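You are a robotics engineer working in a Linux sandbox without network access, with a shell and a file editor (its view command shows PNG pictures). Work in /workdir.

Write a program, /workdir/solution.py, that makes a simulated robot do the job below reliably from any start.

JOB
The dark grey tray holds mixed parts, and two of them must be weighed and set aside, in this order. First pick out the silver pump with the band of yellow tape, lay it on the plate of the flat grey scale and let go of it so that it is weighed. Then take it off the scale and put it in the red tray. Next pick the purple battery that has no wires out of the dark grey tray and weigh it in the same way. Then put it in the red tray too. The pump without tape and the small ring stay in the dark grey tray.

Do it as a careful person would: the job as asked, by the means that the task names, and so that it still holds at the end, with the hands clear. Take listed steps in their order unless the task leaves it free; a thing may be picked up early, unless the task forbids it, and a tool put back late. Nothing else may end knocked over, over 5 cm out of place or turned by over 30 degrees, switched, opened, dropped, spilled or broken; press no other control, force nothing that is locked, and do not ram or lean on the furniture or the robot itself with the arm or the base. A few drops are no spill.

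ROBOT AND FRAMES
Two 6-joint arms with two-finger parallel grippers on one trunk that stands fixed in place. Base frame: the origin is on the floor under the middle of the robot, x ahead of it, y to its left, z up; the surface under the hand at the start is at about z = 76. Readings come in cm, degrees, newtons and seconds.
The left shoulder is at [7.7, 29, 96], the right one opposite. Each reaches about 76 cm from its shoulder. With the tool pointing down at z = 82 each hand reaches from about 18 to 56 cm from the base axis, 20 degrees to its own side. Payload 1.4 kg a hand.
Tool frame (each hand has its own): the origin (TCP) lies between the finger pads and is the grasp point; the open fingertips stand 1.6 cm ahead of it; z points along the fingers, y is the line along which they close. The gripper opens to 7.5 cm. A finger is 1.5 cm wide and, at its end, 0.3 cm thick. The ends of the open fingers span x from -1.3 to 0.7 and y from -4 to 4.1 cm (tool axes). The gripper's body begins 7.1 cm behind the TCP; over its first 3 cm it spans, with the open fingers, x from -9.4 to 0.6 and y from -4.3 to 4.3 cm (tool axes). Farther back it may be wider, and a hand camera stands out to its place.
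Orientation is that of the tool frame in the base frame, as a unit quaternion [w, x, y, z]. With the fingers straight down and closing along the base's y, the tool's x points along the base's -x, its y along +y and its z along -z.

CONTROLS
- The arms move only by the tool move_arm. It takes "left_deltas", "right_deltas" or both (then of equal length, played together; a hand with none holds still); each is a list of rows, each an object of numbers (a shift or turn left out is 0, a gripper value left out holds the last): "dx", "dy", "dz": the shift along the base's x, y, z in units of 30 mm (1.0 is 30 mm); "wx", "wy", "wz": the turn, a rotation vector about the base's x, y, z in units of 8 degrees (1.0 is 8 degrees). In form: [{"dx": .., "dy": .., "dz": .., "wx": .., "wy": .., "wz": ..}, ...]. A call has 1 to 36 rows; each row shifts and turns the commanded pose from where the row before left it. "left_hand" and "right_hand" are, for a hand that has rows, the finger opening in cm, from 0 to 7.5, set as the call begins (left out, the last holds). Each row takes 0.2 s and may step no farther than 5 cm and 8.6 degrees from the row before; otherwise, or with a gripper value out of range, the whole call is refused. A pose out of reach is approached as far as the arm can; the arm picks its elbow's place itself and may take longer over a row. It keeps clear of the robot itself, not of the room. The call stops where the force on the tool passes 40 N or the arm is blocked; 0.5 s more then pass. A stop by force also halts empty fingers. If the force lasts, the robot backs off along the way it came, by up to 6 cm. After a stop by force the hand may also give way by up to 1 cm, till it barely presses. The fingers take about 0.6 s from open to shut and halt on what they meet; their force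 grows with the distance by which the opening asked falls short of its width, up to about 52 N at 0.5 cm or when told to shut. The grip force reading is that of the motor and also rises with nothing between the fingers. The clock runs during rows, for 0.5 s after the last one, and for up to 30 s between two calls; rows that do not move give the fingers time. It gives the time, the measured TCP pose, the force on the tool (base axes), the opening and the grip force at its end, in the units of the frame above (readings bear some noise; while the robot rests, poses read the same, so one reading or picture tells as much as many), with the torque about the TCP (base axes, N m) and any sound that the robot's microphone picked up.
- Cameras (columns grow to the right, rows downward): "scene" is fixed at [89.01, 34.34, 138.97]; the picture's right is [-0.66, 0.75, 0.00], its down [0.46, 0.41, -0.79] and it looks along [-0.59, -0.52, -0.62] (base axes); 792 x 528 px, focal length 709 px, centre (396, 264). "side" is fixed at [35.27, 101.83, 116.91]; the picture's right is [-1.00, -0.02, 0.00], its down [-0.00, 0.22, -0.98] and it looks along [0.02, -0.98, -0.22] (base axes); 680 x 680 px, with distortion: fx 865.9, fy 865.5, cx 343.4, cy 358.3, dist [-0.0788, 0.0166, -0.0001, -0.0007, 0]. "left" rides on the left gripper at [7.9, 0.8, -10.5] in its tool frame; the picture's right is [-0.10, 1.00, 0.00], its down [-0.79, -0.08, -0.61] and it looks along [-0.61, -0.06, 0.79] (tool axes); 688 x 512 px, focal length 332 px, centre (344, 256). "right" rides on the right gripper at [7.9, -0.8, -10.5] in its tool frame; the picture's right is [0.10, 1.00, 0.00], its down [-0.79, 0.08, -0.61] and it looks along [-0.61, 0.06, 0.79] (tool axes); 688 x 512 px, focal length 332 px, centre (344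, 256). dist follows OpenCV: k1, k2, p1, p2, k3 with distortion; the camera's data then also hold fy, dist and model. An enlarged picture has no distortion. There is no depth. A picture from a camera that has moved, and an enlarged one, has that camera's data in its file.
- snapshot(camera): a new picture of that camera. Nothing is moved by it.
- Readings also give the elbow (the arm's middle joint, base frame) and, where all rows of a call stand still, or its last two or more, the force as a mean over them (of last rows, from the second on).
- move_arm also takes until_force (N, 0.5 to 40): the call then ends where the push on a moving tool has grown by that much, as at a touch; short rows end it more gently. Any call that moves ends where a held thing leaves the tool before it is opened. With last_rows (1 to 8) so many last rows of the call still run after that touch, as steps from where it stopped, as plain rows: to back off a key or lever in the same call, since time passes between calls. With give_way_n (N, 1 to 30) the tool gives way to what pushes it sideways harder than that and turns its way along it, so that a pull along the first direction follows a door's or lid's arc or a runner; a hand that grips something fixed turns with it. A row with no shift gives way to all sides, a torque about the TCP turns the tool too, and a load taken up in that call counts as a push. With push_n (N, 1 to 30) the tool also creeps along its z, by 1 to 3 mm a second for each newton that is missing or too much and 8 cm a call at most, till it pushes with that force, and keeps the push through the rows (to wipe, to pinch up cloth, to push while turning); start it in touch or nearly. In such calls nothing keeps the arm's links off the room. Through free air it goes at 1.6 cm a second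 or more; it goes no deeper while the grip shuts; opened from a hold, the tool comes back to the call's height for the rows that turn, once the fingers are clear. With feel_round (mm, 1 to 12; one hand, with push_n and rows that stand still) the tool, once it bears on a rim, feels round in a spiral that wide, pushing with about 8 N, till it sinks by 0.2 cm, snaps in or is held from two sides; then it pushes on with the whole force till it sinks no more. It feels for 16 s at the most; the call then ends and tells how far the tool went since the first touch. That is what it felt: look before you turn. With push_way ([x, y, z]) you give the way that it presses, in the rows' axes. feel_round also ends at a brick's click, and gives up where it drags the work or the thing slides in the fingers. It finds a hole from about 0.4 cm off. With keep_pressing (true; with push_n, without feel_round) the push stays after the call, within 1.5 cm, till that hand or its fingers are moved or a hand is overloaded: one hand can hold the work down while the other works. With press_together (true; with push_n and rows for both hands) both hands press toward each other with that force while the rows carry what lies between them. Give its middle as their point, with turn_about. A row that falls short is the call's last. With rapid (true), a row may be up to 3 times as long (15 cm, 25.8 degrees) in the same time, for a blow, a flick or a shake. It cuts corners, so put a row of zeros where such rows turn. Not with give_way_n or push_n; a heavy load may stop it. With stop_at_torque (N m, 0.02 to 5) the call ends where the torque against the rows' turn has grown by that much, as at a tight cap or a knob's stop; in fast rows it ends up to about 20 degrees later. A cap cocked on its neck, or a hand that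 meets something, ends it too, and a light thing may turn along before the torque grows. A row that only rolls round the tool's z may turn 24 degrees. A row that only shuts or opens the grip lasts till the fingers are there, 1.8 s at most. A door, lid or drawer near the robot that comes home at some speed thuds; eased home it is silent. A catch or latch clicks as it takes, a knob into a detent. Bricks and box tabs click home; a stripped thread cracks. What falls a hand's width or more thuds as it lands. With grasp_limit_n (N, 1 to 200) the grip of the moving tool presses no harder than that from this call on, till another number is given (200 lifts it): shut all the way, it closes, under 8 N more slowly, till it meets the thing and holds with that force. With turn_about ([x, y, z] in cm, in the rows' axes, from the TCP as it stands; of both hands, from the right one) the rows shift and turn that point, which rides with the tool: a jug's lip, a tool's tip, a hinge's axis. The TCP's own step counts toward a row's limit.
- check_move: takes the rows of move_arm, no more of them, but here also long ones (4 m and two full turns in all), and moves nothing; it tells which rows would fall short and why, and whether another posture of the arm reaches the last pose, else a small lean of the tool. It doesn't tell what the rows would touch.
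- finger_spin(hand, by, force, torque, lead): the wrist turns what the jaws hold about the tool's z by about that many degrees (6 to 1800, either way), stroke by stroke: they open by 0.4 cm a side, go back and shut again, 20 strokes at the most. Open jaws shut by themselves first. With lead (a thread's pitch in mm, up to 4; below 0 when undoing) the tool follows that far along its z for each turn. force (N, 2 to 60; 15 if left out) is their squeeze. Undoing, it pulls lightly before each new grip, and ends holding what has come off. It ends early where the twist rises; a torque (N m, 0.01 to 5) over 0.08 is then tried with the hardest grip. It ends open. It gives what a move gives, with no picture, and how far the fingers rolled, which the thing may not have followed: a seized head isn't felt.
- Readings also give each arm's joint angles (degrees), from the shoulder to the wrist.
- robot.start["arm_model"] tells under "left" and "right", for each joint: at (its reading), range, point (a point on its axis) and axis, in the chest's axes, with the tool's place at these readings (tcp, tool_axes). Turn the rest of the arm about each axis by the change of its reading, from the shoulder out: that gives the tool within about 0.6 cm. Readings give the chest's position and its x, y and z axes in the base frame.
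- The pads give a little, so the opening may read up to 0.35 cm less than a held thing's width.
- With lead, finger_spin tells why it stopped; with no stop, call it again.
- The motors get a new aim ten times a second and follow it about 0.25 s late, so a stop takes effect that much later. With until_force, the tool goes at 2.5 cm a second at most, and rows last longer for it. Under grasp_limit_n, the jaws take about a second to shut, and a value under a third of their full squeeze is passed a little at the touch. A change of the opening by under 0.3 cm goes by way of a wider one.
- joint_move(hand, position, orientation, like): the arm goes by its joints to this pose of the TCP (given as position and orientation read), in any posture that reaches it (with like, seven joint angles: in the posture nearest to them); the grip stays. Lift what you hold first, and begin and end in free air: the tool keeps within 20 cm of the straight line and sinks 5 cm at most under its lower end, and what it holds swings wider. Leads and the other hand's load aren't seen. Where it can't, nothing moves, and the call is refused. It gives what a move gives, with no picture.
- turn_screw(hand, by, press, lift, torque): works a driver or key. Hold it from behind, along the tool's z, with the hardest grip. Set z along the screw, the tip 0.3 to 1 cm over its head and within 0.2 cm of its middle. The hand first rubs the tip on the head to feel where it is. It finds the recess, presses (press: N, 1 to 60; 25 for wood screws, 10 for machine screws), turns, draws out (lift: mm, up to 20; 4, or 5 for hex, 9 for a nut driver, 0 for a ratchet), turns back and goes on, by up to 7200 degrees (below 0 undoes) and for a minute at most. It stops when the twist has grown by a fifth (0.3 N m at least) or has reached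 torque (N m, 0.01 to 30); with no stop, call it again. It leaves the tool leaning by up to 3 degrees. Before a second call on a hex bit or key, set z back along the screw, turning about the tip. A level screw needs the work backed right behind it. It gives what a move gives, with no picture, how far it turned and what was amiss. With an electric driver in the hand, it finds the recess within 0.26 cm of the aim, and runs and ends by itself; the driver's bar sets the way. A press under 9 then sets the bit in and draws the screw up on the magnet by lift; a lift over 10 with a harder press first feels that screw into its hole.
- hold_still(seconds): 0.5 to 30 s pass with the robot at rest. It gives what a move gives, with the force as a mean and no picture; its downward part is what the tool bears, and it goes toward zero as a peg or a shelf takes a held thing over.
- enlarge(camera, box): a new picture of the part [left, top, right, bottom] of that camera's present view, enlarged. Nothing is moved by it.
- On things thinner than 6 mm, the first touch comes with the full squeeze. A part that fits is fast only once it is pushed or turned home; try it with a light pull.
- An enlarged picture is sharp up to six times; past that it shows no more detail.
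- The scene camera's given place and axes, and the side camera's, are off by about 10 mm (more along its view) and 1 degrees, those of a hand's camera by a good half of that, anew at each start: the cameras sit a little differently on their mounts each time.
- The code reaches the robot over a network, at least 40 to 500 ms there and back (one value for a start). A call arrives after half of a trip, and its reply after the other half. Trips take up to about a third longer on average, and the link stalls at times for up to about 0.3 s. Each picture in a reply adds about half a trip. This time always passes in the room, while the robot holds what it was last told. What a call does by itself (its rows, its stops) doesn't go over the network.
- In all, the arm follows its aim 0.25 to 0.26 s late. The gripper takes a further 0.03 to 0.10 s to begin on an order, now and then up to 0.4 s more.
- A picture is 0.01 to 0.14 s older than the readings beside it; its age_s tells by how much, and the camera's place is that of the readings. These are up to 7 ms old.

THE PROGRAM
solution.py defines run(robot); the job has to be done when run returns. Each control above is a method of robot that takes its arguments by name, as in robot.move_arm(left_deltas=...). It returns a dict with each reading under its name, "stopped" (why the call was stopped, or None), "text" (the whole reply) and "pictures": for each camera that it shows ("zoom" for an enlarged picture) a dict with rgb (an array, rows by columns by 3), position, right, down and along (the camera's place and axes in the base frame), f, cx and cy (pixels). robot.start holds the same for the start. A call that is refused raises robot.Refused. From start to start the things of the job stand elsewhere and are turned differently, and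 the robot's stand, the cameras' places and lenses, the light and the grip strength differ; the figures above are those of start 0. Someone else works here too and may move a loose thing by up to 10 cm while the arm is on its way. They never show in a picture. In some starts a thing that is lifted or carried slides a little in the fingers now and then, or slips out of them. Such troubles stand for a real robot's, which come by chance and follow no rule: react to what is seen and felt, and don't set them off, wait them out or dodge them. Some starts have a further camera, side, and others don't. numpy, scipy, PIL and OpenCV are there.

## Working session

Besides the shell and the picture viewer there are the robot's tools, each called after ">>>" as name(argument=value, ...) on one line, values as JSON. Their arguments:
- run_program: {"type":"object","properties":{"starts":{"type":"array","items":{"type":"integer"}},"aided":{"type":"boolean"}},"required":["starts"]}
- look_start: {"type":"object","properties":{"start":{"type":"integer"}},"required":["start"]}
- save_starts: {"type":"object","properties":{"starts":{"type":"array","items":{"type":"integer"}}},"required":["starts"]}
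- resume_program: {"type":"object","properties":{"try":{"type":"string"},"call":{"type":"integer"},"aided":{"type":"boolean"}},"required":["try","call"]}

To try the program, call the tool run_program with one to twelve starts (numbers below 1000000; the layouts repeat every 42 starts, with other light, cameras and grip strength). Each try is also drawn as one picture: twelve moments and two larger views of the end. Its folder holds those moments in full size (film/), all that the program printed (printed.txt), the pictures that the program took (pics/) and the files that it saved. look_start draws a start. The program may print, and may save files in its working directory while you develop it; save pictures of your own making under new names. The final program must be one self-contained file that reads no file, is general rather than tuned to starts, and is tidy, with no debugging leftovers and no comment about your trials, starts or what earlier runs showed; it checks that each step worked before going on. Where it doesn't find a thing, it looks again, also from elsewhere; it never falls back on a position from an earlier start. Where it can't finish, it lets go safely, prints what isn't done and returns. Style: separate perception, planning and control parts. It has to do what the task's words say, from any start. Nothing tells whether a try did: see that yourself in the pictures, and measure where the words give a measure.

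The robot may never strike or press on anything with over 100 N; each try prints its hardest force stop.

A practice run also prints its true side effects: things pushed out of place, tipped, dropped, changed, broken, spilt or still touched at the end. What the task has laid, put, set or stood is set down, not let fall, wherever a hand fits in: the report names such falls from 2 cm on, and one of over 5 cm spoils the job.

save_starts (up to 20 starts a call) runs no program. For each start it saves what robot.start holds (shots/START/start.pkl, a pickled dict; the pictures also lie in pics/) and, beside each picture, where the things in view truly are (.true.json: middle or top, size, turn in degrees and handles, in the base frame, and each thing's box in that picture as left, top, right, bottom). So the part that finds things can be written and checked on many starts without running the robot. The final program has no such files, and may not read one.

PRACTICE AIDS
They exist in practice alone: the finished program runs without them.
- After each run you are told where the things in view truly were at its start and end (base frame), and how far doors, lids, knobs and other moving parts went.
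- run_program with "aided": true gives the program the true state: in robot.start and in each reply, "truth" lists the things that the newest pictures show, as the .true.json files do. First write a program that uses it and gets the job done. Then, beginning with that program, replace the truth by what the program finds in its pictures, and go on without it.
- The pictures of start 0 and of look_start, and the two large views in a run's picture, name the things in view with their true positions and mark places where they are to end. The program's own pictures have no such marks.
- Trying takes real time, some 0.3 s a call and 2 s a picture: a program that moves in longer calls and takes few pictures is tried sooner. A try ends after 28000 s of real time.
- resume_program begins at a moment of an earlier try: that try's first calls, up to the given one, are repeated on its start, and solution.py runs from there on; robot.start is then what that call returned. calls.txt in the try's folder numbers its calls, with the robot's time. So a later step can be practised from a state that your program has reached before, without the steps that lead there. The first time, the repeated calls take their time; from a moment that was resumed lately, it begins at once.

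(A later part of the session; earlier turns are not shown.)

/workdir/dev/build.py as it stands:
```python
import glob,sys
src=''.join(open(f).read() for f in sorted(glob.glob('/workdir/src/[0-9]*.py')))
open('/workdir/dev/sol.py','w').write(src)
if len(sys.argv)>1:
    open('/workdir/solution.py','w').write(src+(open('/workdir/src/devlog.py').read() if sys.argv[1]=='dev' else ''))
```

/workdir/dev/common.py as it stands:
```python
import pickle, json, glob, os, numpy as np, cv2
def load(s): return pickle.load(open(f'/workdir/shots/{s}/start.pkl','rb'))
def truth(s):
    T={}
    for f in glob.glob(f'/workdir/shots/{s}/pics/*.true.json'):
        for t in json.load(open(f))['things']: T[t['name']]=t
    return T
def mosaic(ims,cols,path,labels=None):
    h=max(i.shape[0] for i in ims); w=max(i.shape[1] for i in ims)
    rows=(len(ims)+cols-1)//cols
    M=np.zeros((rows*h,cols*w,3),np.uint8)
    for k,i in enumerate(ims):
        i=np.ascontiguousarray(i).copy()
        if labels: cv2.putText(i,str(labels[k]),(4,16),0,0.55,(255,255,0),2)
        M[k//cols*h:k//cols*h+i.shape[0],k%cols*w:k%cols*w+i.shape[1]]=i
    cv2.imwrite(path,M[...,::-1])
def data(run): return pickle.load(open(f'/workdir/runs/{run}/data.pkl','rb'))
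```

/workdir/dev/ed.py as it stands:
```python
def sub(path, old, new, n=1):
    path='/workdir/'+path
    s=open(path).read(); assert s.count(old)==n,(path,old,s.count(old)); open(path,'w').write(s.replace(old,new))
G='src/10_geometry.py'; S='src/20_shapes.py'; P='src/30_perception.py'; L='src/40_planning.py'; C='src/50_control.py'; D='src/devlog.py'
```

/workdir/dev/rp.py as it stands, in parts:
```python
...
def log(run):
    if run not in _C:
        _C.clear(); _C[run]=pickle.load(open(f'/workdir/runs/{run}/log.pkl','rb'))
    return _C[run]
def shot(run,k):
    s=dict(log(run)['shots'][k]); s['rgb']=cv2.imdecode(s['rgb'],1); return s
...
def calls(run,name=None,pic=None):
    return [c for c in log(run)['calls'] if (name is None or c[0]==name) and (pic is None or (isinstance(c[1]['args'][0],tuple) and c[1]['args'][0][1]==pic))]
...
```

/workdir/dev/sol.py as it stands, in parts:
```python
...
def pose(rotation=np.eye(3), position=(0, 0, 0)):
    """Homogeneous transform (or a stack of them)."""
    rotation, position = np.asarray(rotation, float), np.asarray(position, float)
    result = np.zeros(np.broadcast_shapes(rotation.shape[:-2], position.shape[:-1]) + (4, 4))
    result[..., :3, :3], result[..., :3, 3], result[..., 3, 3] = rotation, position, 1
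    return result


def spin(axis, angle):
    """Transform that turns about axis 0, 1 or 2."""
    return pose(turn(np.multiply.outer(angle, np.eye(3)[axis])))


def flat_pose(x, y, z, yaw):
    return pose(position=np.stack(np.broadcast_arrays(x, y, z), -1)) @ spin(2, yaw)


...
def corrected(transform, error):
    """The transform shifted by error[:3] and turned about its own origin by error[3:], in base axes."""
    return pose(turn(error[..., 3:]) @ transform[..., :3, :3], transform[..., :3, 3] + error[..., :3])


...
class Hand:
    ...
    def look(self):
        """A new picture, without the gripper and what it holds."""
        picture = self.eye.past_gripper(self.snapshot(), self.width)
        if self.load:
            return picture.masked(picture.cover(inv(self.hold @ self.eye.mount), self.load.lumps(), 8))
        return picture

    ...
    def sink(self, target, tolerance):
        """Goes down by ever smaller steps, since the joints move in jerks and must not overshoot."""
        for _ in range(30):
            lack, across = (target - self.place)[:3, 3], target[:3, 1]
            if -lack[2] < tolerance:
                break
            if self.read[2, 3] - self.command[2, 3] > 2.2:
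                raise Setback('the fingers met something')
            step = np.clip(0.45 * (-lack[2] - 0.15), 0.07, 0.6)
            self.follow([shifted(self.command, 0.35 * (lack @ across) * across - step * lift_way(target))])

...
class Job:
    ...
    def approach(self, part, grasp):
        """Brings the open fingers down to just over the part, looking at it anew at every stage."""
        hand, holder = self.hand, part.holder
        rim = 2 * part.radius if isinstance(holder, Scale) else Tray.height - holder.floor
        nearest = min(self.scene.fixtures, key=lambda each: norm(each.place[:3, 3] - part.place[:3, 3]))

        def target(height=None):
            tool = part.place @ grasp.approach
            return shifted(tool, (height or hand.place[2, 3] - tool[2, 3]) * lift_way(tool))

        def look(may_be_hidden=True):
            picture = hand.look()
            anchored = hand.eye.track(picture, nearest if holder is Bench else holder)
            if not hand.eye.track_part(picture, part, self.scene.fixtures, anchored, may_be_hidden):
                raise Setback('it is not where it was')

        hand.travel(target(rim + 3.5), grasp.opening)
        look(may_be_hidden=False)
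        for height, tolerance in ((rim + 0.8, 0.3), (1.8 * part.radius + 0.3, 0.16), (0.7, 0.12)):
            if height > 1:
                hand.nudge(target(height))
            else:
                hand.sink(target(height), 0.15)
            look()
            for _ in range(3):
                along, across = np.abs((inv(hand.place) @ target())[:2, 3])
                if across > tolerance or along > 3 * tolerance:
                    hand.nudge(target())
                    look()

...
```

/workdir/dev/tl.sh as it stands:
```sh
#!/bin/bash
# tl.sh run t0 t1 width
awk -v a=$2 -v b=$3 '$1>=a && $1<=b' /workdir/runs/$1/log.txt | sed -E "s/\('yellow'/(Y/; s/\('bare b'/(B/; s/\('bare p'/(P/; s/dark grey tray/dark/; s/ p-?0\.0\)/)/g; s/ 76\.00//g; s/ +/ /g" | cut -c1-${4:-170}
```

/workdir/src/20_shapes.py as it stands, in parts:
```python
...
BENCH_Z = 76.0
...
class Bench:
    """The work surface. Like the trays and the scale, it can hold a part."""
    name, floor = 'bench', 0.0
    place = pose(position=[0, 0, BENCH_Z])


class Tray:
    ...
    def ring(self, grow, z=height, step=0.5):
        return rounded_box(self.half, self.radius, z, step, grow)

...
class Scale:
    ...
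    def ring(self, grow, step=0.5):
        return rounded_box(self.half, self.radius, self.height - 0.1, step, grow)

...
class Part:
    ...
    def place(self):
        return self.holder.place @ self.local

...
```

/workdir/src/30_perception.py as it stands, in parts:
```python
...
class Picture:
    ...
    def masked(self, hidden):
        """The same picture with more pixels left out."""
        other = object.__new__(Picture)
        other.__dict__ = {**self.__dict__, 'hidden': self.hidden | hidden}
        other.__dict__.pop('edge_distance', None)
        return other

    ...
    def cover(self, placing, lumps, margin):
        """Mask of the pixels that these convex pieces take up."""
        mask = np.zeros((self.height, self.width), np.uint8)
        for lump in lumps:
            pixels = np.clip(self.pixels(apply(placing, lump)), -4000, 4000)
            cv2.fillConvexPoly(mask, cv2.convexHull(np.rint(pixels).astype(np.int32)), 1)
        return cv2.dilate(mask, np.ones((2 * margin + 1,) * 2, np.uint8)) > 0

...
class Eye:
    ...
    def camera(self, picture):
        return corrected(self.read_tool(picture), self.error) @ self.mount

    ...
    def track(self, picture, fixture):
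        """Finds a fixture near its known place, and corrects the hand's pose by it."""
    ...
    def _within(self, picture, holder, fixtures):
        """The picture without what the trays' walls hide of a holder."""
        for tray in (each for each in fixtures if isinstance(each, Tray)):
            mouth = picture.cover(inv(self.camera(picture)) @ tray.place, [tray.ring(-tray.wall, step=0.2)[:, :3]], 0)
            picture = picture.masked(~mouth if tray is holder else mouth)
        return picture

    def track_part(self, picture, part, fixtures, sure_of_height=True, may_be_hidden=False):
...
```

```bash
cd /workdir/dev; ./tl.sh 025_start46 84 150 175 | grep -v "> nudge\|> sink\|> look_at" | sed -E 's/err \[.*//' | awk '!(/#/ && n++>22 && n%4)' | head -70; python3 rp.py 025_start46 15 16 17 18 19 20 cols=3 Z=2 crop=460
```

```text
 84.2 #52 r 5 [45.37 -0.06 86.44 yaw-2.3 roll0.4 pitch25.9] lag [-0.2 0.01 -0.5 -0.58 0.51 0.13] w0.01 g4 F [ 1. 2. -1.]
 84.2 WATCH None (Y, [47.2, -0.2, 77.2], 0.0) (B, [50.4, 6.9, 77.0], -89.0) (P, [44.4, 9.6, 77.5], 0.0)
 84.2 WATCH None (Y, [47.2, -0.2, 77.2], 0.0) (B, [50.4, 6.9, 77.0], -89.0) (P, [44.4, 9.6, 77.5], 0.0)
 84.2 > pick taped pump scale
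 84.2 > locate taped pump
 86.6 #55 r 7 [44.07 -2.08 89.14 yaw36.8 roll-0.3 pitch10.5] lag [-0.07 0.04 0.24 0.1 -0.56 0.14] w7.43 g0 F [-2. -2. -0.]
 86.6 track pic15 dark True 95/73/91 (45.32 6.67 y-2.1) TRUE (45.00 7.00 y0.0) 
 86.6 track pic15 scale True 100/96/42 (52.66 -10.60 y-1.8) TRUE (53.00 -10.00 y0.0) 
 86.6 track pic15 red tray False 0/0/0 0.0s
 86.6 detect_part pic15 taped pump 86/99/100 58/86/69 82/99/100 ('bench', '(45.84 -0.49 1.20 y-1.1)', 'TRUE (45.91 -0.20 1.20 y0.0)') 0.8s
 86.6 clutter 3201
 86.6 PLAN grasp taped pump -> scale ('right', '[-0.00 -0.99 1.90 yaw90.0 roll0.0 pitch25.0]', 'open 7.58', array([ 32.66, 49.75, 77.02, 38.73, 69.42, -53.57])) 2.9s
 94.0 #57 r 8 [45.78 -1.52 85.92 yaw88.9 roll0.5 pitch24.1] lag [-0.04 -0.04 -0.68 -0.88 0.51 0.05] w7.43 g0 F [ 1. 1. -1.]
 94.0 track pic16 dark True 84/61/75 (45.25 6.73 y-1.6) TRUE (45.00 7.00 y0.0) 
 94.0 track_part pic16 True 56/98/100 (45.77 -0.11 1.20 y-1.4) TRUE (45.91 -0.20 1.20 y0.0)
 96.7 #59 r 3 [45.90 -1.08 83.89 yaw88.7 roll0.1 pitch24.9] lag [ 0.39 0.04 0.48 -0.26 -0.74 0.15] w7.43 g0 F [-2. -1. 0.]
 96.7 track pic17 dark True 83/61/71 (45.13 6.84 y-1.6) TRUE (45.00 7.00 y0.0) 
 96.7 track_part pic17 True 61/92/100 (45.65 -0.19 1.20 y-1.1) TRUE (45.91 -0.20 1.20 y0.0)
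 99.7 #61 r 4 [45.55 -1.32 81.15 yaw88.7 roll0.2 pitch24.8] lag [ 0.45 -0.02 0.68 -0.06 -1.16 -0.1 ] w7.43 g0 F [-0. -0. 1.]
 99.7 track pic18 dark True 89/55/51 (45.13 6.84 y-1.5) TRUE (45.00 7.00 y0.0) 
 99.7 track_part pic18 True 62/90/100 (45.57 0.58 1.20 y-1.2) TRUE (45.91 -0.20 1.20 y0.0)
 102.1 #63 r 2 [45.35 -0.79 80.90 yaw88.7 roll0.6 pitch24.7] lag [ 0.24 -0.39 0.44 -0.06 -0.45 -0.09] w7.43 g0 F [-4. -4. 1.]
 102.1 track pic19 dark True 88/55/53 (45.02 6.95 y-1.5) TRUE (45.00 7.00 y0.0) 
 102.1 track_part pic19 True 47/90/100 (45.46 0.70 1.20 y-1.0) TRUE (45.91 -0.20 1.20 y0.0)
 104.4 #65 r 1 [45.44 -0.73 80.55 yaw88.7 roll0.5 pitch24.8] lag [ 0.3 -0.33 0.53 0.01 -0.53 -0.11] w7.43 g0 F [-3. -3. 1.]
 105.4 #66 r 1 [45.55 -0.60 80.45 yaw88.7 roll0.2 pitch25.0] lag [ 0.41 -0.2 0.69 0.19 -0.86 -0.11] w7.43 g0 F [-1. -2. 1.]
 106.3 #67 r 1 [45.60 -0.56 80.18 yaw88.7 roll0.1 pitch25.1] lag [ 0.5 -0.16 0.65 0.26 -0.94 -0.13] w7.43 g0 F [0. 0. 1.]
 107.3 #68 r 1 [45.63 -0.54 80.08 yaw88.7 roll0.1 pitch25.1] lag [ 0.58 -0.14 0.65 0.26 -0.94 -0.13] w7.43 g0 F [-1. -1. 2.]
 108.3 #69 r 1 [45.53 -0.47 80.03 yaw88.7 roll0.2 pitch25.2] lag [ 0.55 -0.07 0.67 0.35 -0.87 -0.11] w7.43 g0 F [ 1. -2. 2.]
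 109.2 #70 r 1 [45.37 -0.58 79.70 yaw88.7 roll0.3 pitch24.9] lag [ 0.42 -0.18 0.41 0.11 -0.78 -0.09] w7.43 g0 F [ 2. -1. 1.]
 109.2 track pic20 dark True 83/53/46 (45.04 6.92 y-1.5) TRUE (45.00 7.00 y0.0) 
 109.2 track_part pic20 True 46/89/100 (45.45 0.74 1.20 y-1.2) TRUE (45.91 -0.20 1.20 y0.0)
 111.6 #72 r 1 [45.33 -0.60 79.55 yaw88.7 roll0.4 pitch25.0] lag [ 0.36 -0.2 0.47 0.19 -0.71 -0.07] w7.43 g0 F [ 1. -0. 1.]
 112.5 #73 r 1 [45.32 -0.60 79.52 yaw88.7 roll0.4 pitch25.0] lag [ 0.31 -0.2 0.57 0.19 -0.71 -0.07] w7.43 g0 F [-2. -2. 1.]
 113.5 #74 r 1 [45.34 -0.57 79.44 yaw88.7 roll0.3 pitch24.9] lag [ 0.3 -0.17 0.61 0.11 -0.78 -0.09] w7.42 g0 F [-3. -3. 2.]
 114.5 #75 r 1 [45.35 -0.57 79.44 yaw88.7 roll0.3 pitch24.9] lag [ 0.28 -0.17 0.69 0.11 -0.78 -0.09] w7.42 g0 F [-5. -3. 2.]
 115.4 #76 r 1 [45.35 -0.57 79.44 yaw88.7 roll0.3 pitch24.9] lag [ 0.25 -0.17 0.78 0.11 -0.78 -0.09] w7.42 g0 F [-5. -3. 2.]
 116.4 #77 r 1 [45.35 -0.57 79.43 yaw88.7 roll0.3 pitch24.9] lag [ 0.22 -0.17 0.85 0.11 -0.78 -0.09] w7.42 g0 F [-5. -3. 2.]
 117.3 #78 r 1 [45.37 -0.58 79.43 yaw88.7 roll0.5 pitch24.9] lag [ 0.22 -0.18 0.93 0.09 -0.61 -0.13] w7.47 g0 F [-6. -5. 2.]
 118.3 #79 r 1 [45.41 -0.61 79.45 yaw88.7 roll0.5 pitch24.8] lag [ 0.24 -0.21 1.03 0.01 -0.53 -0.11] w7.47 g0 F [-5. -4. 3.]
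 119.3 #80 r 1 [45.41 -0.60 79.45 yaw88.7 roll0.5 pitch24.8] lag [ 0.23 -0.2 1.11 0.01 -0.53 -0.11] w7.47 g0 F [-5. -4. 3.]
 120.2 #81 r 1 [45.40 -0.58 79.45 yaw88.7 roll0.5 pitch24.8] lag [ 0.22 -0.18 1.2 0.01 -0.53 -0.11] w7.47 g0 F [-5. -3. 3.]
 121.2 #82 r 1 [45.43 -0.62 79.44 yaw88.7 roll0.5 pitch24.8] lag [ 0.24 -0.22 1.28 0.01 -0.53 -0.11] w7.47 g0 F [-4. -2. 4.]
 122.2 #83 r 1 [45.41 -0.58 79.43 yaw88.7 roll0.5 pitch24.8] lag [ 0.22 -0.18 1.35 0.01 -0.53 -0.11] w7.47 g0 F [-4. -4. 5.]
 126.0 #87 r 1 [45.44 -0.56 79.40 yaw88.7 roll0.5 pitch24.8] lag [ 0.24 -0.16 1.62 0.01 -0.53 -0.11] w7.47 g0 F [-2. -3. 5.]
 129.9 #91 r 1 [45.48 -0.56 79.35 yaw88.6 roll0.5 pitch24.9] lag [ 0.3 -0.16 1.85 0.11 -0.59 -0.21] w7.47 g0 F [-4. -2. 4.]
 133.7 #95 r 1 [45.53 -0.51 79.29 yaw88.5 roll0.2 pitch25.0] lag [ 0.46 -0.11 2.07 0.18 -0.83 -0.27] w7.44 g0 F [-0. -1. 7.]
 137.6 #99 r 1 [45.78 -0.53 79.29 yaw88.5 roll-0.2 pitch25.3] lag [ 0.34 -0.05 0.76 0.15 -0.48 -0.23] w7.48 g0 F [-4. -2. 2.]
 140.0 WATCH None (Y, [47.6, 0.2, 77.2], 1.0) (B, [50.5, 7.0, 77.0], -88.0) (P, [44.5, 7.3, 77.5], 0.0)
 140.0 PLAN escape [-0.02 -0.8 0. ]
 140.0 > lift_off
 143.0 #104 r 1 [45.93 -0.49 79.38 yaw88.5 roll-0.6 pitch25.5] lag [ 0.16 -0.23 -0.2 -0.39 0.27 -0.3 ] w5.90 g30 F [ 1. -0. -1.]
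 146.9 #108 r 1 [46.03 -0.46 79.85 yaw88.4 roll-1.0 pitch25.9] lag [-0.14 -0.46 -1.13 -0.98 1.19 -0.34] w5.90 g30 F [ 0. 0. -2.]
 146.9 WATCH None (Y, [47.7, 0.2, 77.6], 1.0) (B, [50.5, 7.0, 77.0], -88.0) (P, [44.5, 7.4, 77.5], 0.0)
```

View /tmp/a.png

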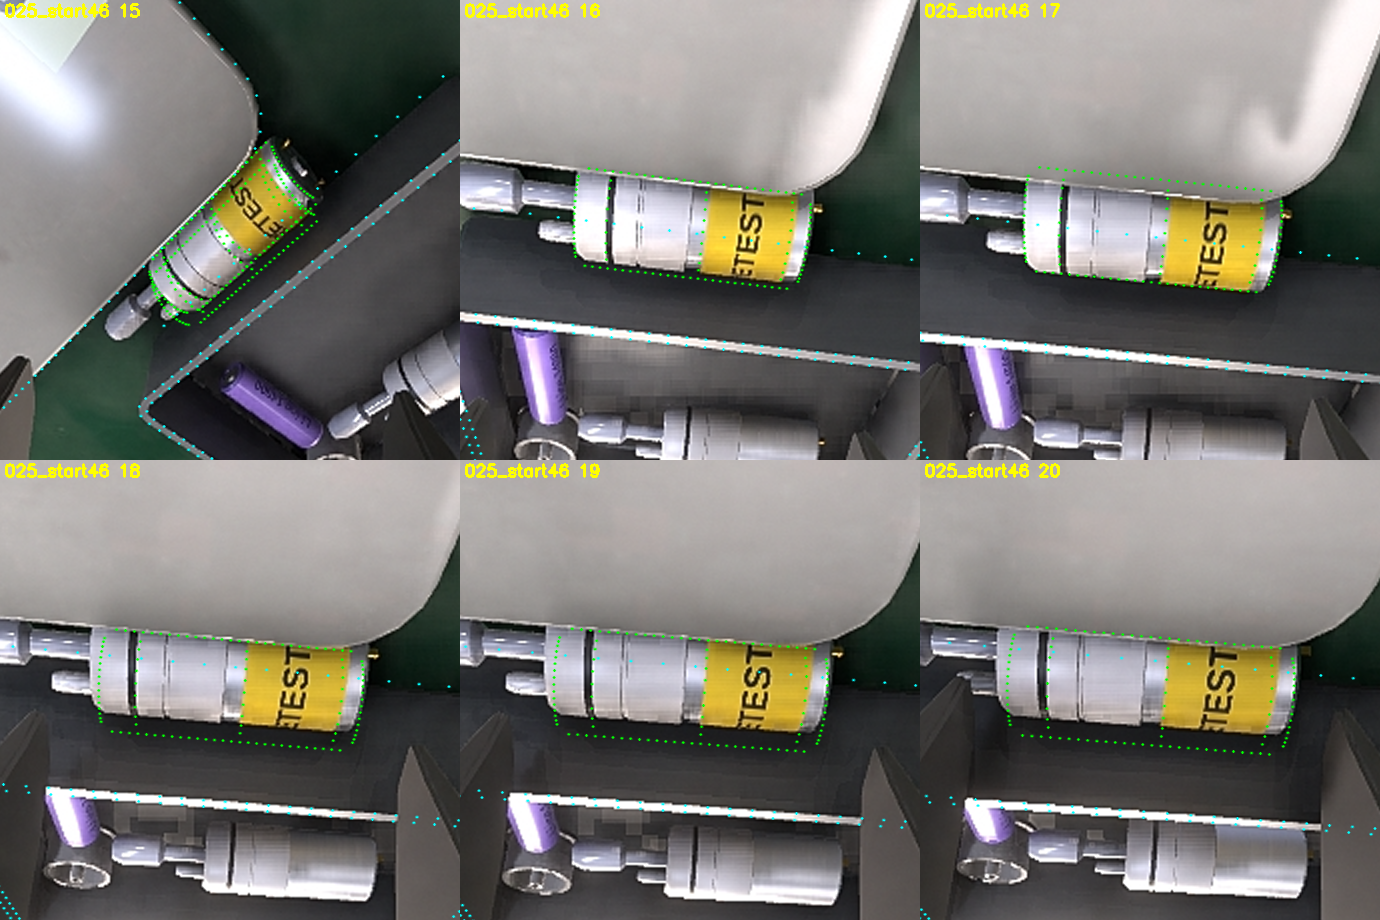

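```bash
cd /workdir/dev; python3 - <<'E'
import re,glob,numpy as np
R=[]
for p in sorted(glob.glob('/workdir/runs/02[1235]_*/log.txt')):
    cur=None
    for l in open(p):
        if '> sink' in l: cur=[]; t=l[:7]; continue
        m=re.search(r'#\d+ [lr] 1 \[\S+ \S+ (\S+) .*lag \[ *(\S+) +(\S+) +(\S+)',l)
        if cur is not None:
            if m: cur.append((float(m[1]),float(m[4])))
            elif cur:
                a=np.array(cur); k=0; run=0
                for d in np.diff(a[:,0]): run=run+1 if d>-.02 else 0; k=max(k,run)
                R.append((a[:,1].max(),len(a),k,p[14:26],t,'SETBACK' in l)); cur=None
R.sort(reverse=True)
print(len(R),np.percentile([r[0] for r in R],[50,90,95])); 
for r in R[:16]: print('%.2f'%r[0],r[1:])
E
```

```text
241 [0.77 1.04 2.21]
2.57 (3, 1, '025_start64/', ' 607.5 ', True)
2.55 (5, 0, '021_start24/', ' 113.9 ', False)
2.45 (9, 4, '022_start4/l', ' 410.7 ', True)
2.45 (6, 5, '022_start4/l', ' 281.8 ', True)
2.43 (6, 2, '025_start64/', ' 487.8 ', True)
2.40 (6, 3, '022_start4/l', ' 144.2 ', True)
2.34 (9, 2, '022_start4/l', ' 364.6 ', True)
2.27 (2, 0, '025_start64/', ' 539.6 ', True)
2.25 (10, 6, '022_start4/l', ' 238.1 ', True)
2.24 (10, 5, '022_start4/l', ' 454.7 ', True)
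2.24 (6, 5, '022_start4/l', ' 320.9 ', True)
2.22 (3, 0, '025_start64/', ' 700.0 ', True)
2.21 (11, 8, '022_start4/l', ' 505.9 ', True)
2.21 (10, 6, '022_start4/l', ' 184.5 ', True)
2.20 (19, 13, '025_start64/', ' 645.4 ', True)
2.17 (28, 13, '025_start46/', ' 109.2 ', False)
```

```bash
cd /workdir/dev; python3 - <<'E'
import re,glob,numpy as np
R=[]
for p in sorted(glob.glob('/workdir/runs/02[1235]_*/log.txt')):
    cur=None
    for l in open(p):
        if '> sink' in l: cur=[]; t=l[:7]; continue
        m=re.search(r'#\d+ [lr] 1 \[\S+ \S+ (\S+) .*lag \[ *(\S+) +(\S+) +(\S+)',l)
        if cur is not None:
            if m: cur.append((float(m[1]),float(m[4])))
            elif cur:
                a=np.array(cur); k=0; run=0
                for d in np.diff(a[:,0]): run=run+1 if d>-.02 else 0; k=max(k,run)
                R.append((a[:,1].max(),len(a),k,p[14:26],t,'SETBACK' in l)); cur=None
R.sort(reverse=True)
for r in R[16:32]: print('%.2f'%r[0],r[1:])
print(np.bincount([r[2] for r in R[20:]]))
E
./tl.sh 021_start24 95 135 150 | grep -v "> nudge\|> look_at" | sed -E 's/err \[.*//' | head -40
```

```text
2.02 (22, 5, '025_start64/', ' 160.6 ', False)
1.19 (3, 0, '021_start24/', ' 300.0 ', False)
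1.14 (9, 2, '022_start13/', ' 137.8 ', False)
1.13 (11, 4, '021_start24/', ' 310.4 ', False)
1.11 (16, 10, '025_start51/', ' 424.5 ', False)
1.11 (4, 0, '021_start11/', ' 333.2 ', False)
1.10 (8, 1, '022_start27/', ' 142.8 ', False)
1.08 (6, 0, '022_start21/', ' 381.9 ', False)
1.04 (8, 1, '022_start15/', ' 130.3 ', False)
1.03 (7, 1, '022_start13/', ' 147.8 ', False)
1.03 (7, 0, '025_start51/', ' 151.3 ', False)
1.02 (7, 1, '022_start13/', ' 307.5 ', False)
1.01 (5, 0, '021_start23/', ' 163.7 ', False)
1.00 (7, 1, '022_start15/', ' 122.3 ', False)
1.00 (7, 0, '025_start42/', ' 170.5 ', False)
1.00 (6, 1, '022_start25/', ' 335.6 ', False)
[76 93 28 13  3  2  2  0  0  2  2]
 96.0 #54 l 3 [55.28 2.54 86.49 yaw-2.8 roll-11.8 pitch31.4] lag [-0.38 0.15 -0.8 0.6 0.83 0.05] w0.01 g42 F [-3. 2. -3.]
 96.0 WATCH None (Y, [52.4, 9.3, 77.5], -3.0) (B, [55.4, 12.2, 77.0], -90.0) (P, [49.4, 12.0, 77.5], 0.0)
 96.0 > pick taped pump scale
 96.0 > locate taped pump
 98.4 #56 l 5 [51.19 4.69 91.67 yaw-28.6 roll-0.1 pitch21.0] lag [ 0.22 -0.01 0.9 -0.54 -0.79 0.41] w7.50 g0 F [-8. 5. -3.]
 98.4 track pic14 dark True 98/84/51 (50.29 11.87 y-2.1) TRUE (50.00 12.00 y0.0) 
 98.4 track pic14 scale True 99/99/95 (57.68 -5.20 y-2.0) TRUE (58.00 -5.00 y0.0) 
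 98.4 track pic14 red tray True 92/86/88 (52.84 -33.88 y80.2) TRUE (54.30 -33.40 y82.0) 
 98.4 detect_part pic14 taped pump 79/80/61 74/78/40 88/83/61 ('dark', '(1.01 -2.54 1.50 y-1.8)', 'TRUE (1.11 -2.63 1.50 y-3.0)') 0.5s
 98.4 > find dark 0
 102.2 #58 l 3 [49.21 11.80 88.41 yaw-22.2 roll0.2 pitch10.1] lag [ 0.13 -0.17 0.03 0.1 -0.19 0.05] w7.50 g0 F [ 6. -3. 1.]
 102.2 detect pic15 dark True 95/88/91 73/78/62 46/50/83 (50.16 12.06 y-2.0) TRUE (50.00 12.00 y0.0) 
 102.2 detect_part pic15 taped pump 76/74/100 41/74/100 69/76/100 ('dark', '(1.00 -2.64 1.50 y-3.6)', 'TRUE (1.11 -2.63 1.50 y-3.0)') 0.5s
 102.2 clutter 1004
 102.2 PLAN grasp taped pump -> scale ('left', '[-1.30 0.24 1.37 yaw0.0 roll-10.0 pitch30.0]', 'open 3.90', array([ 23.12, 39.51, 100.28, 8.74, 90.41,
 107.3 #60 l 5 [49.90 10.80 86.19 yaw-6.1 roll-9.6 pitch29.7] lag [-0.02 -0.22 0.12 0.45 0.27 -0.53] w3.91 g0 F [ 4. -2. -0.]
 107.3 track pic16 dark True 98/85/74 (50.31 12.08 y-1.8) TRUE (50.00 12.00 y0.0) 
 107.3 track_part pic16 True 81/77/100 (0.98 -2.64 1.50 y-3.8 p-0.1) TRUE (1.11 -2.63 1.50 y-3.0)
 110.5 #62 l 4 [49.94 10.68 83.58 yaw-5.4 roll-10.2 pitch30.1] lag [ 0.07 -0.15 1.09 -0.4 -0.7 -0.35] w3.91 g0 F [-2. 2. 2.]
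 110.5 track pic17 dark True 99/76/86 (50.19 11.89 y-2.0) TRUE (50.00 12.00 y0.0) 
 110.5 track_part pic17 True 82/74/100 (0.99 -2.65 1.50 y-4.2 p-0.2) TRUE (1.11 -2.63 1.50 y-3.0)
 113.9 #64 l 4 [49.92 9.98 81.33 yaw-5.8 roll-9.9 pitch29.7] lag [ 0.19 -0.02 1.09 -0.3 -0.56 0.12] w3.91 g0 F [-0. 1. 1.]
 113.9 track pic18 dark True 93/67/78 (50.19 11.83 y-2.1) TRUE (50.00 12.00 y0.0) 
 113.9 track_part pic18 True 77/76/100 (1.00 -2.66 1.50 y-4.1 p-0.2) TRUE (1.11 -2.63 1.50 y-3.0)
 113.9 > sink [49.85 9.64 79.58 yaw-6.1 roll-10.0 pitch29.8] 0.15
 116.6 #66 l 1 [49.96 9.82 80.82 yaw-6.1 roll-10.0 pitch29.9] lag [ 0.26 -0.05 1.27 -0.35 -0.76 -0. ] w3.91 g0 F [ 1. -0. 2.]
 117.8 #67 l 1 [50.11 9.70 80.76 yaw-6.2 roll-10.0 pitch30.4] lag [ 0.45 -0.1 1.7 -0.37 -1.27 0.05] w3.91 g0 F [-1. 1. 2.]
 119.0 #68 l 1 [50.33 9.56 80.72 yaw-6.4 roll-10.2 pitch31.0] lag [ 0.78 -0.22 2.13 -0.73 -2.12 -0.06] w3.91 g0 F [-3. 2. 4.]
 120.2 #69 l 1 [50.36 9.35 80.69 yaw-6.5 roll-10.3 pitch31.2] lag [ 1. -0.46 2.55 -0.99 -2.7 -0.1 ] w3.91 g0 F [-4. 2. 6.]
 121.4 #70 l 1 [49.86 9.43 79.60 yaw-6.6 roll-10.3 pitch30.3] lag [ 0.7 -0.5 1.89 -1.09 -2.41 -0.41] w3.92 g0 F [-1. 0. 3.]
 121.4 track pic19 dark True 89/63/79 (50.27 11.99 y-1.9) TRUE (50.00 12.00 y0.0) 
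 121.4 track_part pic19 True 74/87/96 (0.87 -3.86 1.50 y-1.8 p-0.2) TRUE (1.11 -3.85 1.50 y-2.0)
 124.6 #72 l 2 [49.38 8.95 78.86 yaw-3.6 roll-9.3 pitch28.7] lag [ 0.44 0.11 1.11 -0.29 -1.5 -0.24] w3.92 g0 F [-3. 3. 2.]
 124.6 track pic20 dark True 88/67/71 (50.21 11.79 y-2.1) TRUE (50.00 12.00 y0.0) 
 124.6 track_part pic20 True 67/72/84 (1.12 -2.58 1.50 y-5.9 p-0.2) TRUE (1.11 -2.49 1.50 y-5.0)
 127.4 #74 l 3 [49.77 9.53 78.87 yaw-7.6 roll-9.7 pitch29.0] lag [ 0.13 -0.16 1.18 -0.04 -0.67 0.08] w3.92 g0 F [-1. 1. 3.]
 127.4 track pic21 dark True 88/66/75 (50.30 12.05 y-1.8) TRUE (50.00 12.00 y0.0) 
 127.4 track_part pic21 True 74/78/96 (1.04 -2.37 1.50 y-5.4 p-0.3) TRUE (1.12 -2.37 1.50 y-6.0)
 130.2 #76 l 2 [50.06 9.82 78.90 yaw-7.4 roll-10.0 pitch29.7] lag [-0.24 -0.23 0.02 0.52 0.65 -0.12] w3.92 g0 F [ 4. -3. -2.]
 130.2 track pic22 dark True 87/66/76 (50.32 12.05 y-1.7) TRUE (50.00 12.00 y0.0) 
```

```bash
cd /workdir/dev; cat > e4.py <<'E'
from ed import *
sub(P,'''        """The picture without what the trays' walls hide of a holder."""
        for tray in (each for each in fixtures if isinstance(each, Tray)):
            mouth = picture.cover(inv(self.camera(picture)) @ tray.place, [tray.ring(-tray.wall, step=0.2)[:, :3]], 0)
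            picture = picture.masked(~mouth if tray is holder else mouth)
        return picture
''','''        """The picture without what the trays and the scale may hide of a part in or on this holder."""
        for each in fixtures:
            placing = inv(self.camera(picture)) @ each.place
            if each is holder and isinstance(each, Tray):
                picture = picture.masked(~picture.cover(placing, [each.ring(-each.wall, step=0.2)[:, :3]], 0))
            elif each is not holder and each.height > holder.floor and not isinstance(holder, Tray):
                picture = picture.masked(picture.cover(placing, [each.ring(0.1, step=0.2)[:, :3]], 2))
        return picture
''')
sub(S,"name, floor = 'bench', 0.0","name, floor, height = 'bench', 0.0, 0.0")
sub(C,"""            picture = hand.look()
            anchored = hand.eye.track(picture, nearest if holder is Bench else holder)
""","""            picture, on_anchor = hand.look(), inv(anchor.place) @ part.place
            anchored = hand.eye.track(picture, anchor)
            part.local = inv(holder.place) @ anchor.place @ on_anchor
""")
sub(C,"""        nearest = min(self.scene.fixtures, key=lambda each: norm(each.place[:3, 3] - part.place[:3, 3]))
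""","""        nearest = min(self.scene.fixtures, key=lambda each: norm(each.place[:3, 3] - part.place[:3, 3]))
        anchor = nearest if holder is Bench else holder
""")
sub(C,"self.command[2, 3] > 2.2:","self.command[2, 3] > 1.55:")
E
python3 e4.py; python3 build.py; cat tt.py; python3 tt.py 02 | cut -c1-200 | head -40
```

```text
from rp import *
import sys,glob
for d in sorted(sum([glob.glob('/workdir/runs/'+a+'_*') for a in sys.argv[1:]],[])):
    run=d.split('/')[-1]; out=[]; last=None
    for c in calls(run):
        t=c[4].get('yellow-taped pump')
        if not t: continue
        k=(round(t['centre'][2],1),t.get('tilt'))
        if k!=last and (k[0] in (77.5,79.0) or c[0]=='held_part'): out.append(('h' if k[0] not in (77.5,79.0) else 'S' if k[0]==79 else 'T')+str(k[1]))
        last=k
    print(run,' '.join(out))
```

```bash
cd /workdir/dev; python3 tt.py 021 022 025 | cut -c1-160; python3 - <<'E'
from rp import *
import glob
for d in sorted(glob.glob('/workdir/runs/0[12]*')):
    run=d.split('/')[-1]
    try: cs=calls(run)
    except Exception: continue
    out=[];last=None
    for c in cs:
        t=c[4].get('bare pump'); tr=c[4].get('pump tray')
        if not t or not tr: continue
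        k=(round(t['centre'][0]-tr['centre'][0],1),round(t['centre'][1]-tr['centre'][1],1),t['centre'][2],t['yaw'],t.get('tilt'))
        if k!=last: out.append(k)
        last=k
    if len(out)>1: print(run,out[1:6])
E
```

```text
021_start1 T0 h0 h1 h1 S0 S83 h84 h81 h80 h81 T61 T60
021_start11 T0 h1 h2 h2 S111 h120 h120 h119 h119 T120
021_start18 T0 h1 h6 h5 S0 S11 S87 h89 h92 h91 h91 T90
021_start20 T0 h0 h3 h3 S0 h0 h4 h1 h2 T0
021_start22 T0 h0 h6 h6 S90 h90 h90 h89 h89 T90
021_start23 T0 h1 h5 h4 S0 S109 S113 h120 h126 h125 h124 T124 T122
021_start24 T0 h0 T83 T31 T82 T90 h90 h95 h95 S89 h90 h92 h92 h92 T90
021_start3 T0 h1 h4 h4 S90 S124
022_start0 T0 h0 h11 h11 S90 h91 h89 h91 h90 T90
022_start10 T0 h0 h5 h4 S113 h113 h113 h113 h112 T115 T114
022_start13 T0 h0 h11 h11 S0 h1 h5 h4 h4 T0
022_start15 T0 h0 h3 h3 S0 h0 h5 h6 h5 T0
022_start17 T0 h1 h4 h4 S106 h112 h113 h112 h112 T125 T123
022_start21 T0 h0 h11 h12 S0 S71 h70 h70 h70 h70 T74
022_start25 T0 h1 h3 h5 S90 S168 S99 h96 h96 h96 h96 T121 T120
022_start26 T0 h1 h3 h4 S90 h91 h91 h90 S90 T90
022_start27 T0 h0 h11 h11 S30 h30 h34 h34 h34 T39 T83
022_start28 T0 h0 h1 h1 S111 h120 h121 h119 h120 T120
022_start4 T0 h1
022_start8 T0 h0 h6 h5 S90 h89 h94 h94 h94 T91 T92
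025_start42 T0 h0 h21 h21 S90 S75 S104 h101 h91 h103 h105 h105 T115
025_start45 T0 h0 T19
025_start46 T0 h1 h0 h1 h1 S0 h0 h5 h4 h5 T0
025_start51 T0 h0 S30 h29 h36 h35 S120 h120 h122 h120 S121 T120
025_start52 T0 h0 h6 h6 h10 h17 h14 h17 S60 h60 h58 h57 h57 h58 T60
025_start64 T0 h1 h14 h6 h3 S0 h0 h0 h1 h1 T0
010_start1 [(-0.8, 0.4, 77.5, -1.0, 98)]
010_start12 [(-0.8, 0.2, 77.5, 42.0, 90), (-1.1, 0.7, 77.5, 43.0, 90), (-1.8, 0.1, 77.5, 44.0, 92)]
010_start16 [(-0.6, 0.0, 77.5, -1.0, 122), (-0.6, 0.3, 77.5, -1.0, 107), (-0.4, -0.3, 77.5, 19.0, 120)]
010_start5 [(-0.6, 2.6, 77.5, -1.0, 0), (-0.6, 0.8, 77.5, 2.0, 90)]
010_start7 [(-1.4, 0.3, 77.5, 38.0, 93), (-1.4, 0.1, 77.5, 38.0, 96)]
010_start8 [(-0.7, 2.6, 77.5, 0.0, 0)]
015_start12 [(-0.9, 0.0, 77.5, 45.0, 91), (-0.2, -0.8, 77.5, 43.0, 142), (-0.8, -0.1, 77.5, 42.0, 111), (-0.7, -0.2, 77.5, 43.0, 120), (-0.8, -0.2, 77.5, 44.0, 120)]
015_start3 [(-0.6, 0.1, 77.5, -3.0, 120), (-0.5, 0.3, 77.5, -12.0, 120), (-0.5, 0.4, 77.5, -16.0, 120)]
021_start24 [(-0.6, 0.0, 77.5, 0.0, 120), (-0.3, 0.6, 77.5, 5.0, 150), (-0.4, 0.7, 77.5, 6.0, 150), (-0.2, 1.0, 77.5, 9.0, 150), (-0.1, 1.3, 77.5, 11.0, 150)]
022_start4 [(-0.7, 2.5, 77.5, 0.0, 0), (-0.7, 0.2, 77.5, 0.0, 107)]
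022_start8 [(-0.6, 0.6, 77.5, 1.0, 90)]
025_start42 [(-0.6, 0.3, 77.5, 0.0, 106)]
025_start46 [(-0.6, 0.3, 77.5, 1.0, 109), (-0.6, 0.0, 77.5, 4.0, 120), (-0.6, 0.0, 77.5, 5.0, 120), (-0.7, 0.0, 77.5, 6.0, 120)]
025_start51 [(-0.7, 0.3, 77.5, 0.0, 107)]
025_start64 [(-0.6, 0.3, 77.5, 0.0, 107), (-0.6, 0.2, 77.5, 0.0, 108), (-0.7, 0.1, 77.5, 0.0, 114)]
```

```bash
cd /workdir/dev; cat > x.py <<'E'
from rp import *
import glob
def find(run,lo,hi,n=2):
    out=[]
    for c in calls(run):
        if c[0] not in('track','detect') or c[2]['args'][1][1]!='dark grey tray' or c[2]['args'][1][2] is None: continue
        B=c[4].get('bare pump'); TT=c[4]['pump tray']
        if not B or not lo<=B['tilt']<=hi: continue
        E=c[2]['eye']; k=c[2]['args'][0][1]; s=log(run)['shots'][k]
        cam=corrected(pose(np.column_stack([s['right'],s['down'],s['along']]),s['position'])@inv(E['reported_mount']),E['error'])@E['mount']
        tray=c[2]['args'][1][2]; Ht=flat_pose(*TT['centre'][:2],BENCH_Z,TT['yaw']+90)
        if Ht[:3,0]@tray[:3,0]<0: Ht=Ht@spin(2,180)
        pl=inv(cam)@tray@inv(Ht)@flat_pose(*B['centre'],B['yaw'])
        px=np.array([s['cx'],s['cy']])+s['f']*pl[:2,3]/pl[2,3]
        if pl[2,3]>5 and 90<px[0]<600 and 90<px[1]<330: out.append((pl[2,3],k,px,B['tilt']))
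    out.sort(key=lambda o:o[0]); ims=[]
    for d,k,px,t in [out[0],out[len(out)//2],out[-1]][:n]:
        h=int(1900/d); im=cv2.getRectSubPix(shot(run,k)['rgb'],(2*h,2*h),tuple(px)); ims.append((cv2.resize(im,(400,400),interpolation=cv2.INTER_CUBIC),f'{run} {k} t{t} d{d:.0f}'))
    return ims
I=find('021_start1',0,0,3)+find('022_start8',90,90,3)+find('025_start42',100,125,3)
mosaic([i[0] for i in I],3,'/tmp/a.png',[i[1] for i in I])
E
python3 x.py
```

```text
Traceback (most recent call last):
  File "/workdir/dev/x.py", line 20, in <module>
    I=find('021_start1',0,0,3)+find('022_start8',90,90,3)+find('025_start42',100,125,3)
                               ~~~~^^^^^^^^^^^^^^^^^^^^^^
  File "/workdir/dev/x.py", line 17, in find
    for d,k,px,t in [out[0],out[len(out)//2],out[-1]][:n]:
                     ~~~^^^
IndexError: list index out of range
```

View /tmp/a.png

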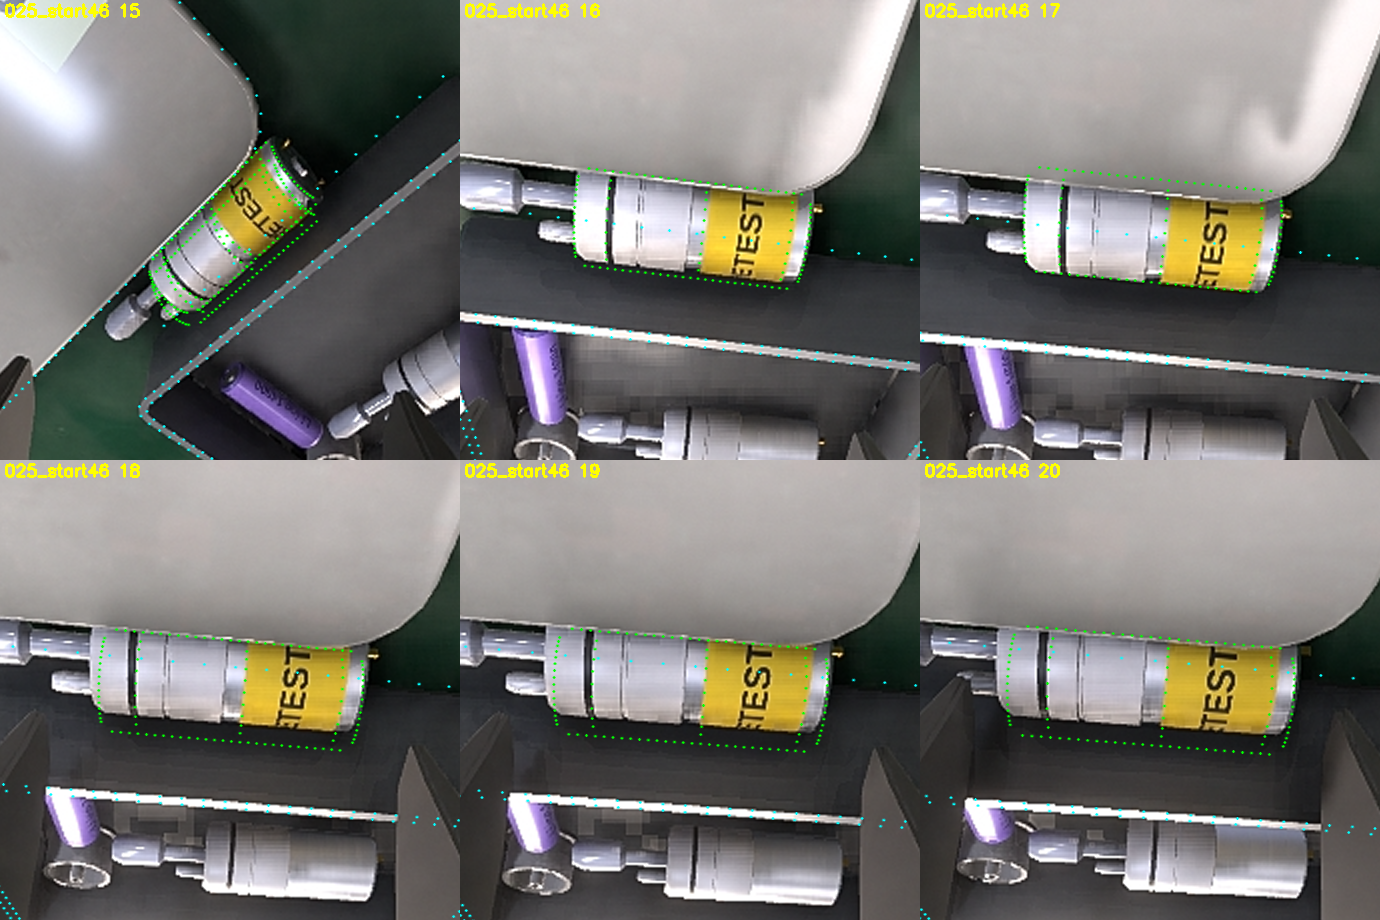

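```bash
cd /workdir/dev; sed -i "s/find('022_start8',90,90,3)/find('021_start24',115,125,3)/; s/find('025_start42',100,125,3)/find('025_start42',100,125,3)/" x.py; python3 x.py; cp x.py bpv.py
```

```text
Traceback (most recent call last):
  File "/workdir/dev/x.py", line 20, in <module>
    I=find('021_start1',0,0,3)+find('021_start24',115,125,3)+find('025_start42',100,125,3)
                                                             ~~~~^^^^^^^^^^^^^^^^^^^^^^^^^
  File "/workdir/dev/x.py", line 17, in find
    for d,k,px,t in [out[0],out[len(out)//2],out[-1]][:n]:
                     ~~~^^^
IndexError: list index out of range
```

View /tmp/a.png

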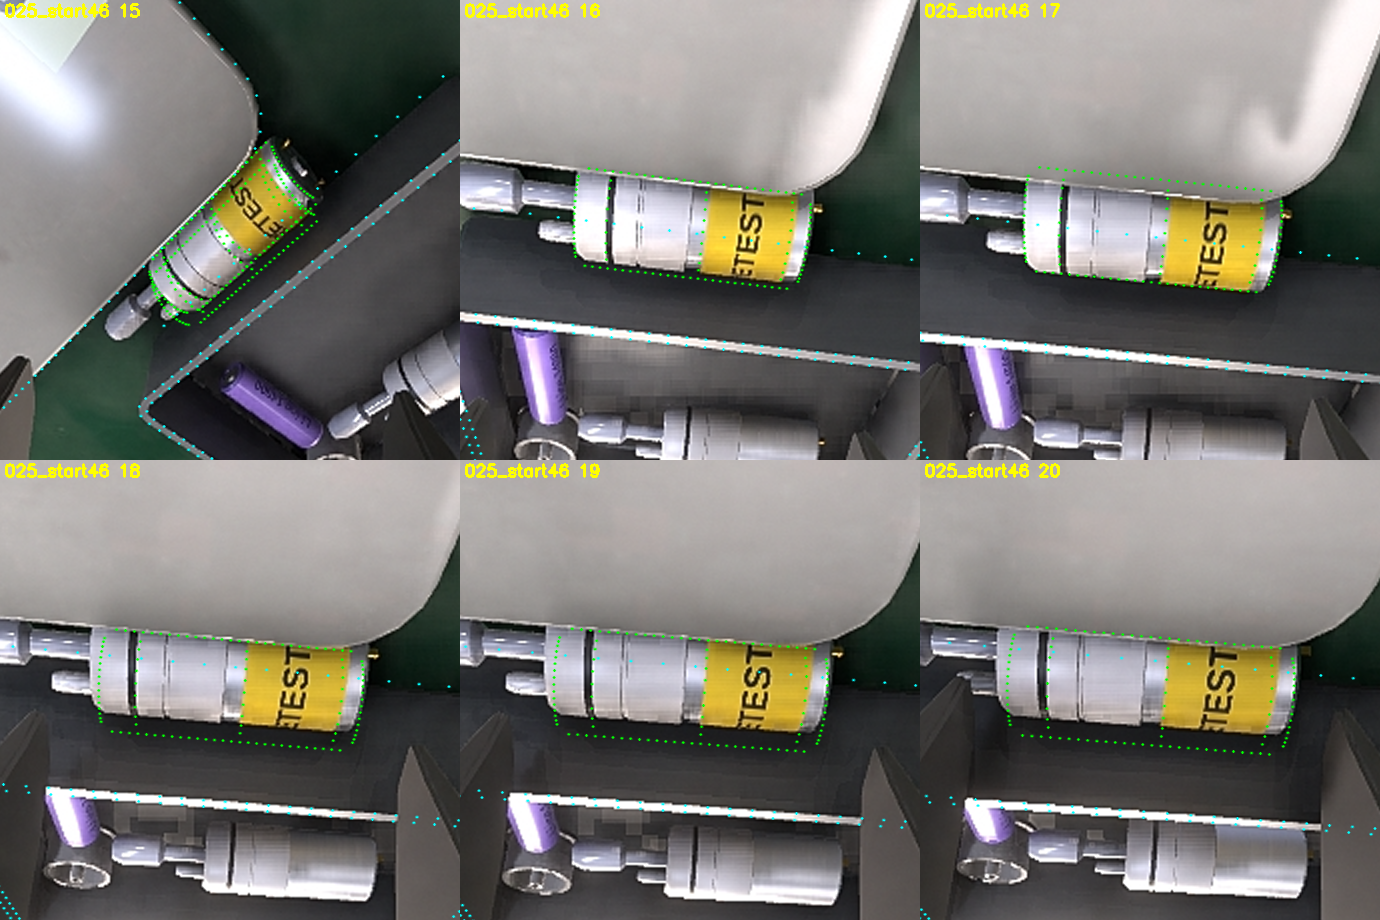

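```bash
cd /workdir/dev; sed -i "s/find('025_start42',100,125,3)/find('025_start46',100,125,3)/" bpv.py; rm -f /tmp/a.png; python3 bpv.py; ls /tmp/a.png
```

```text
/tmp/a.png
```

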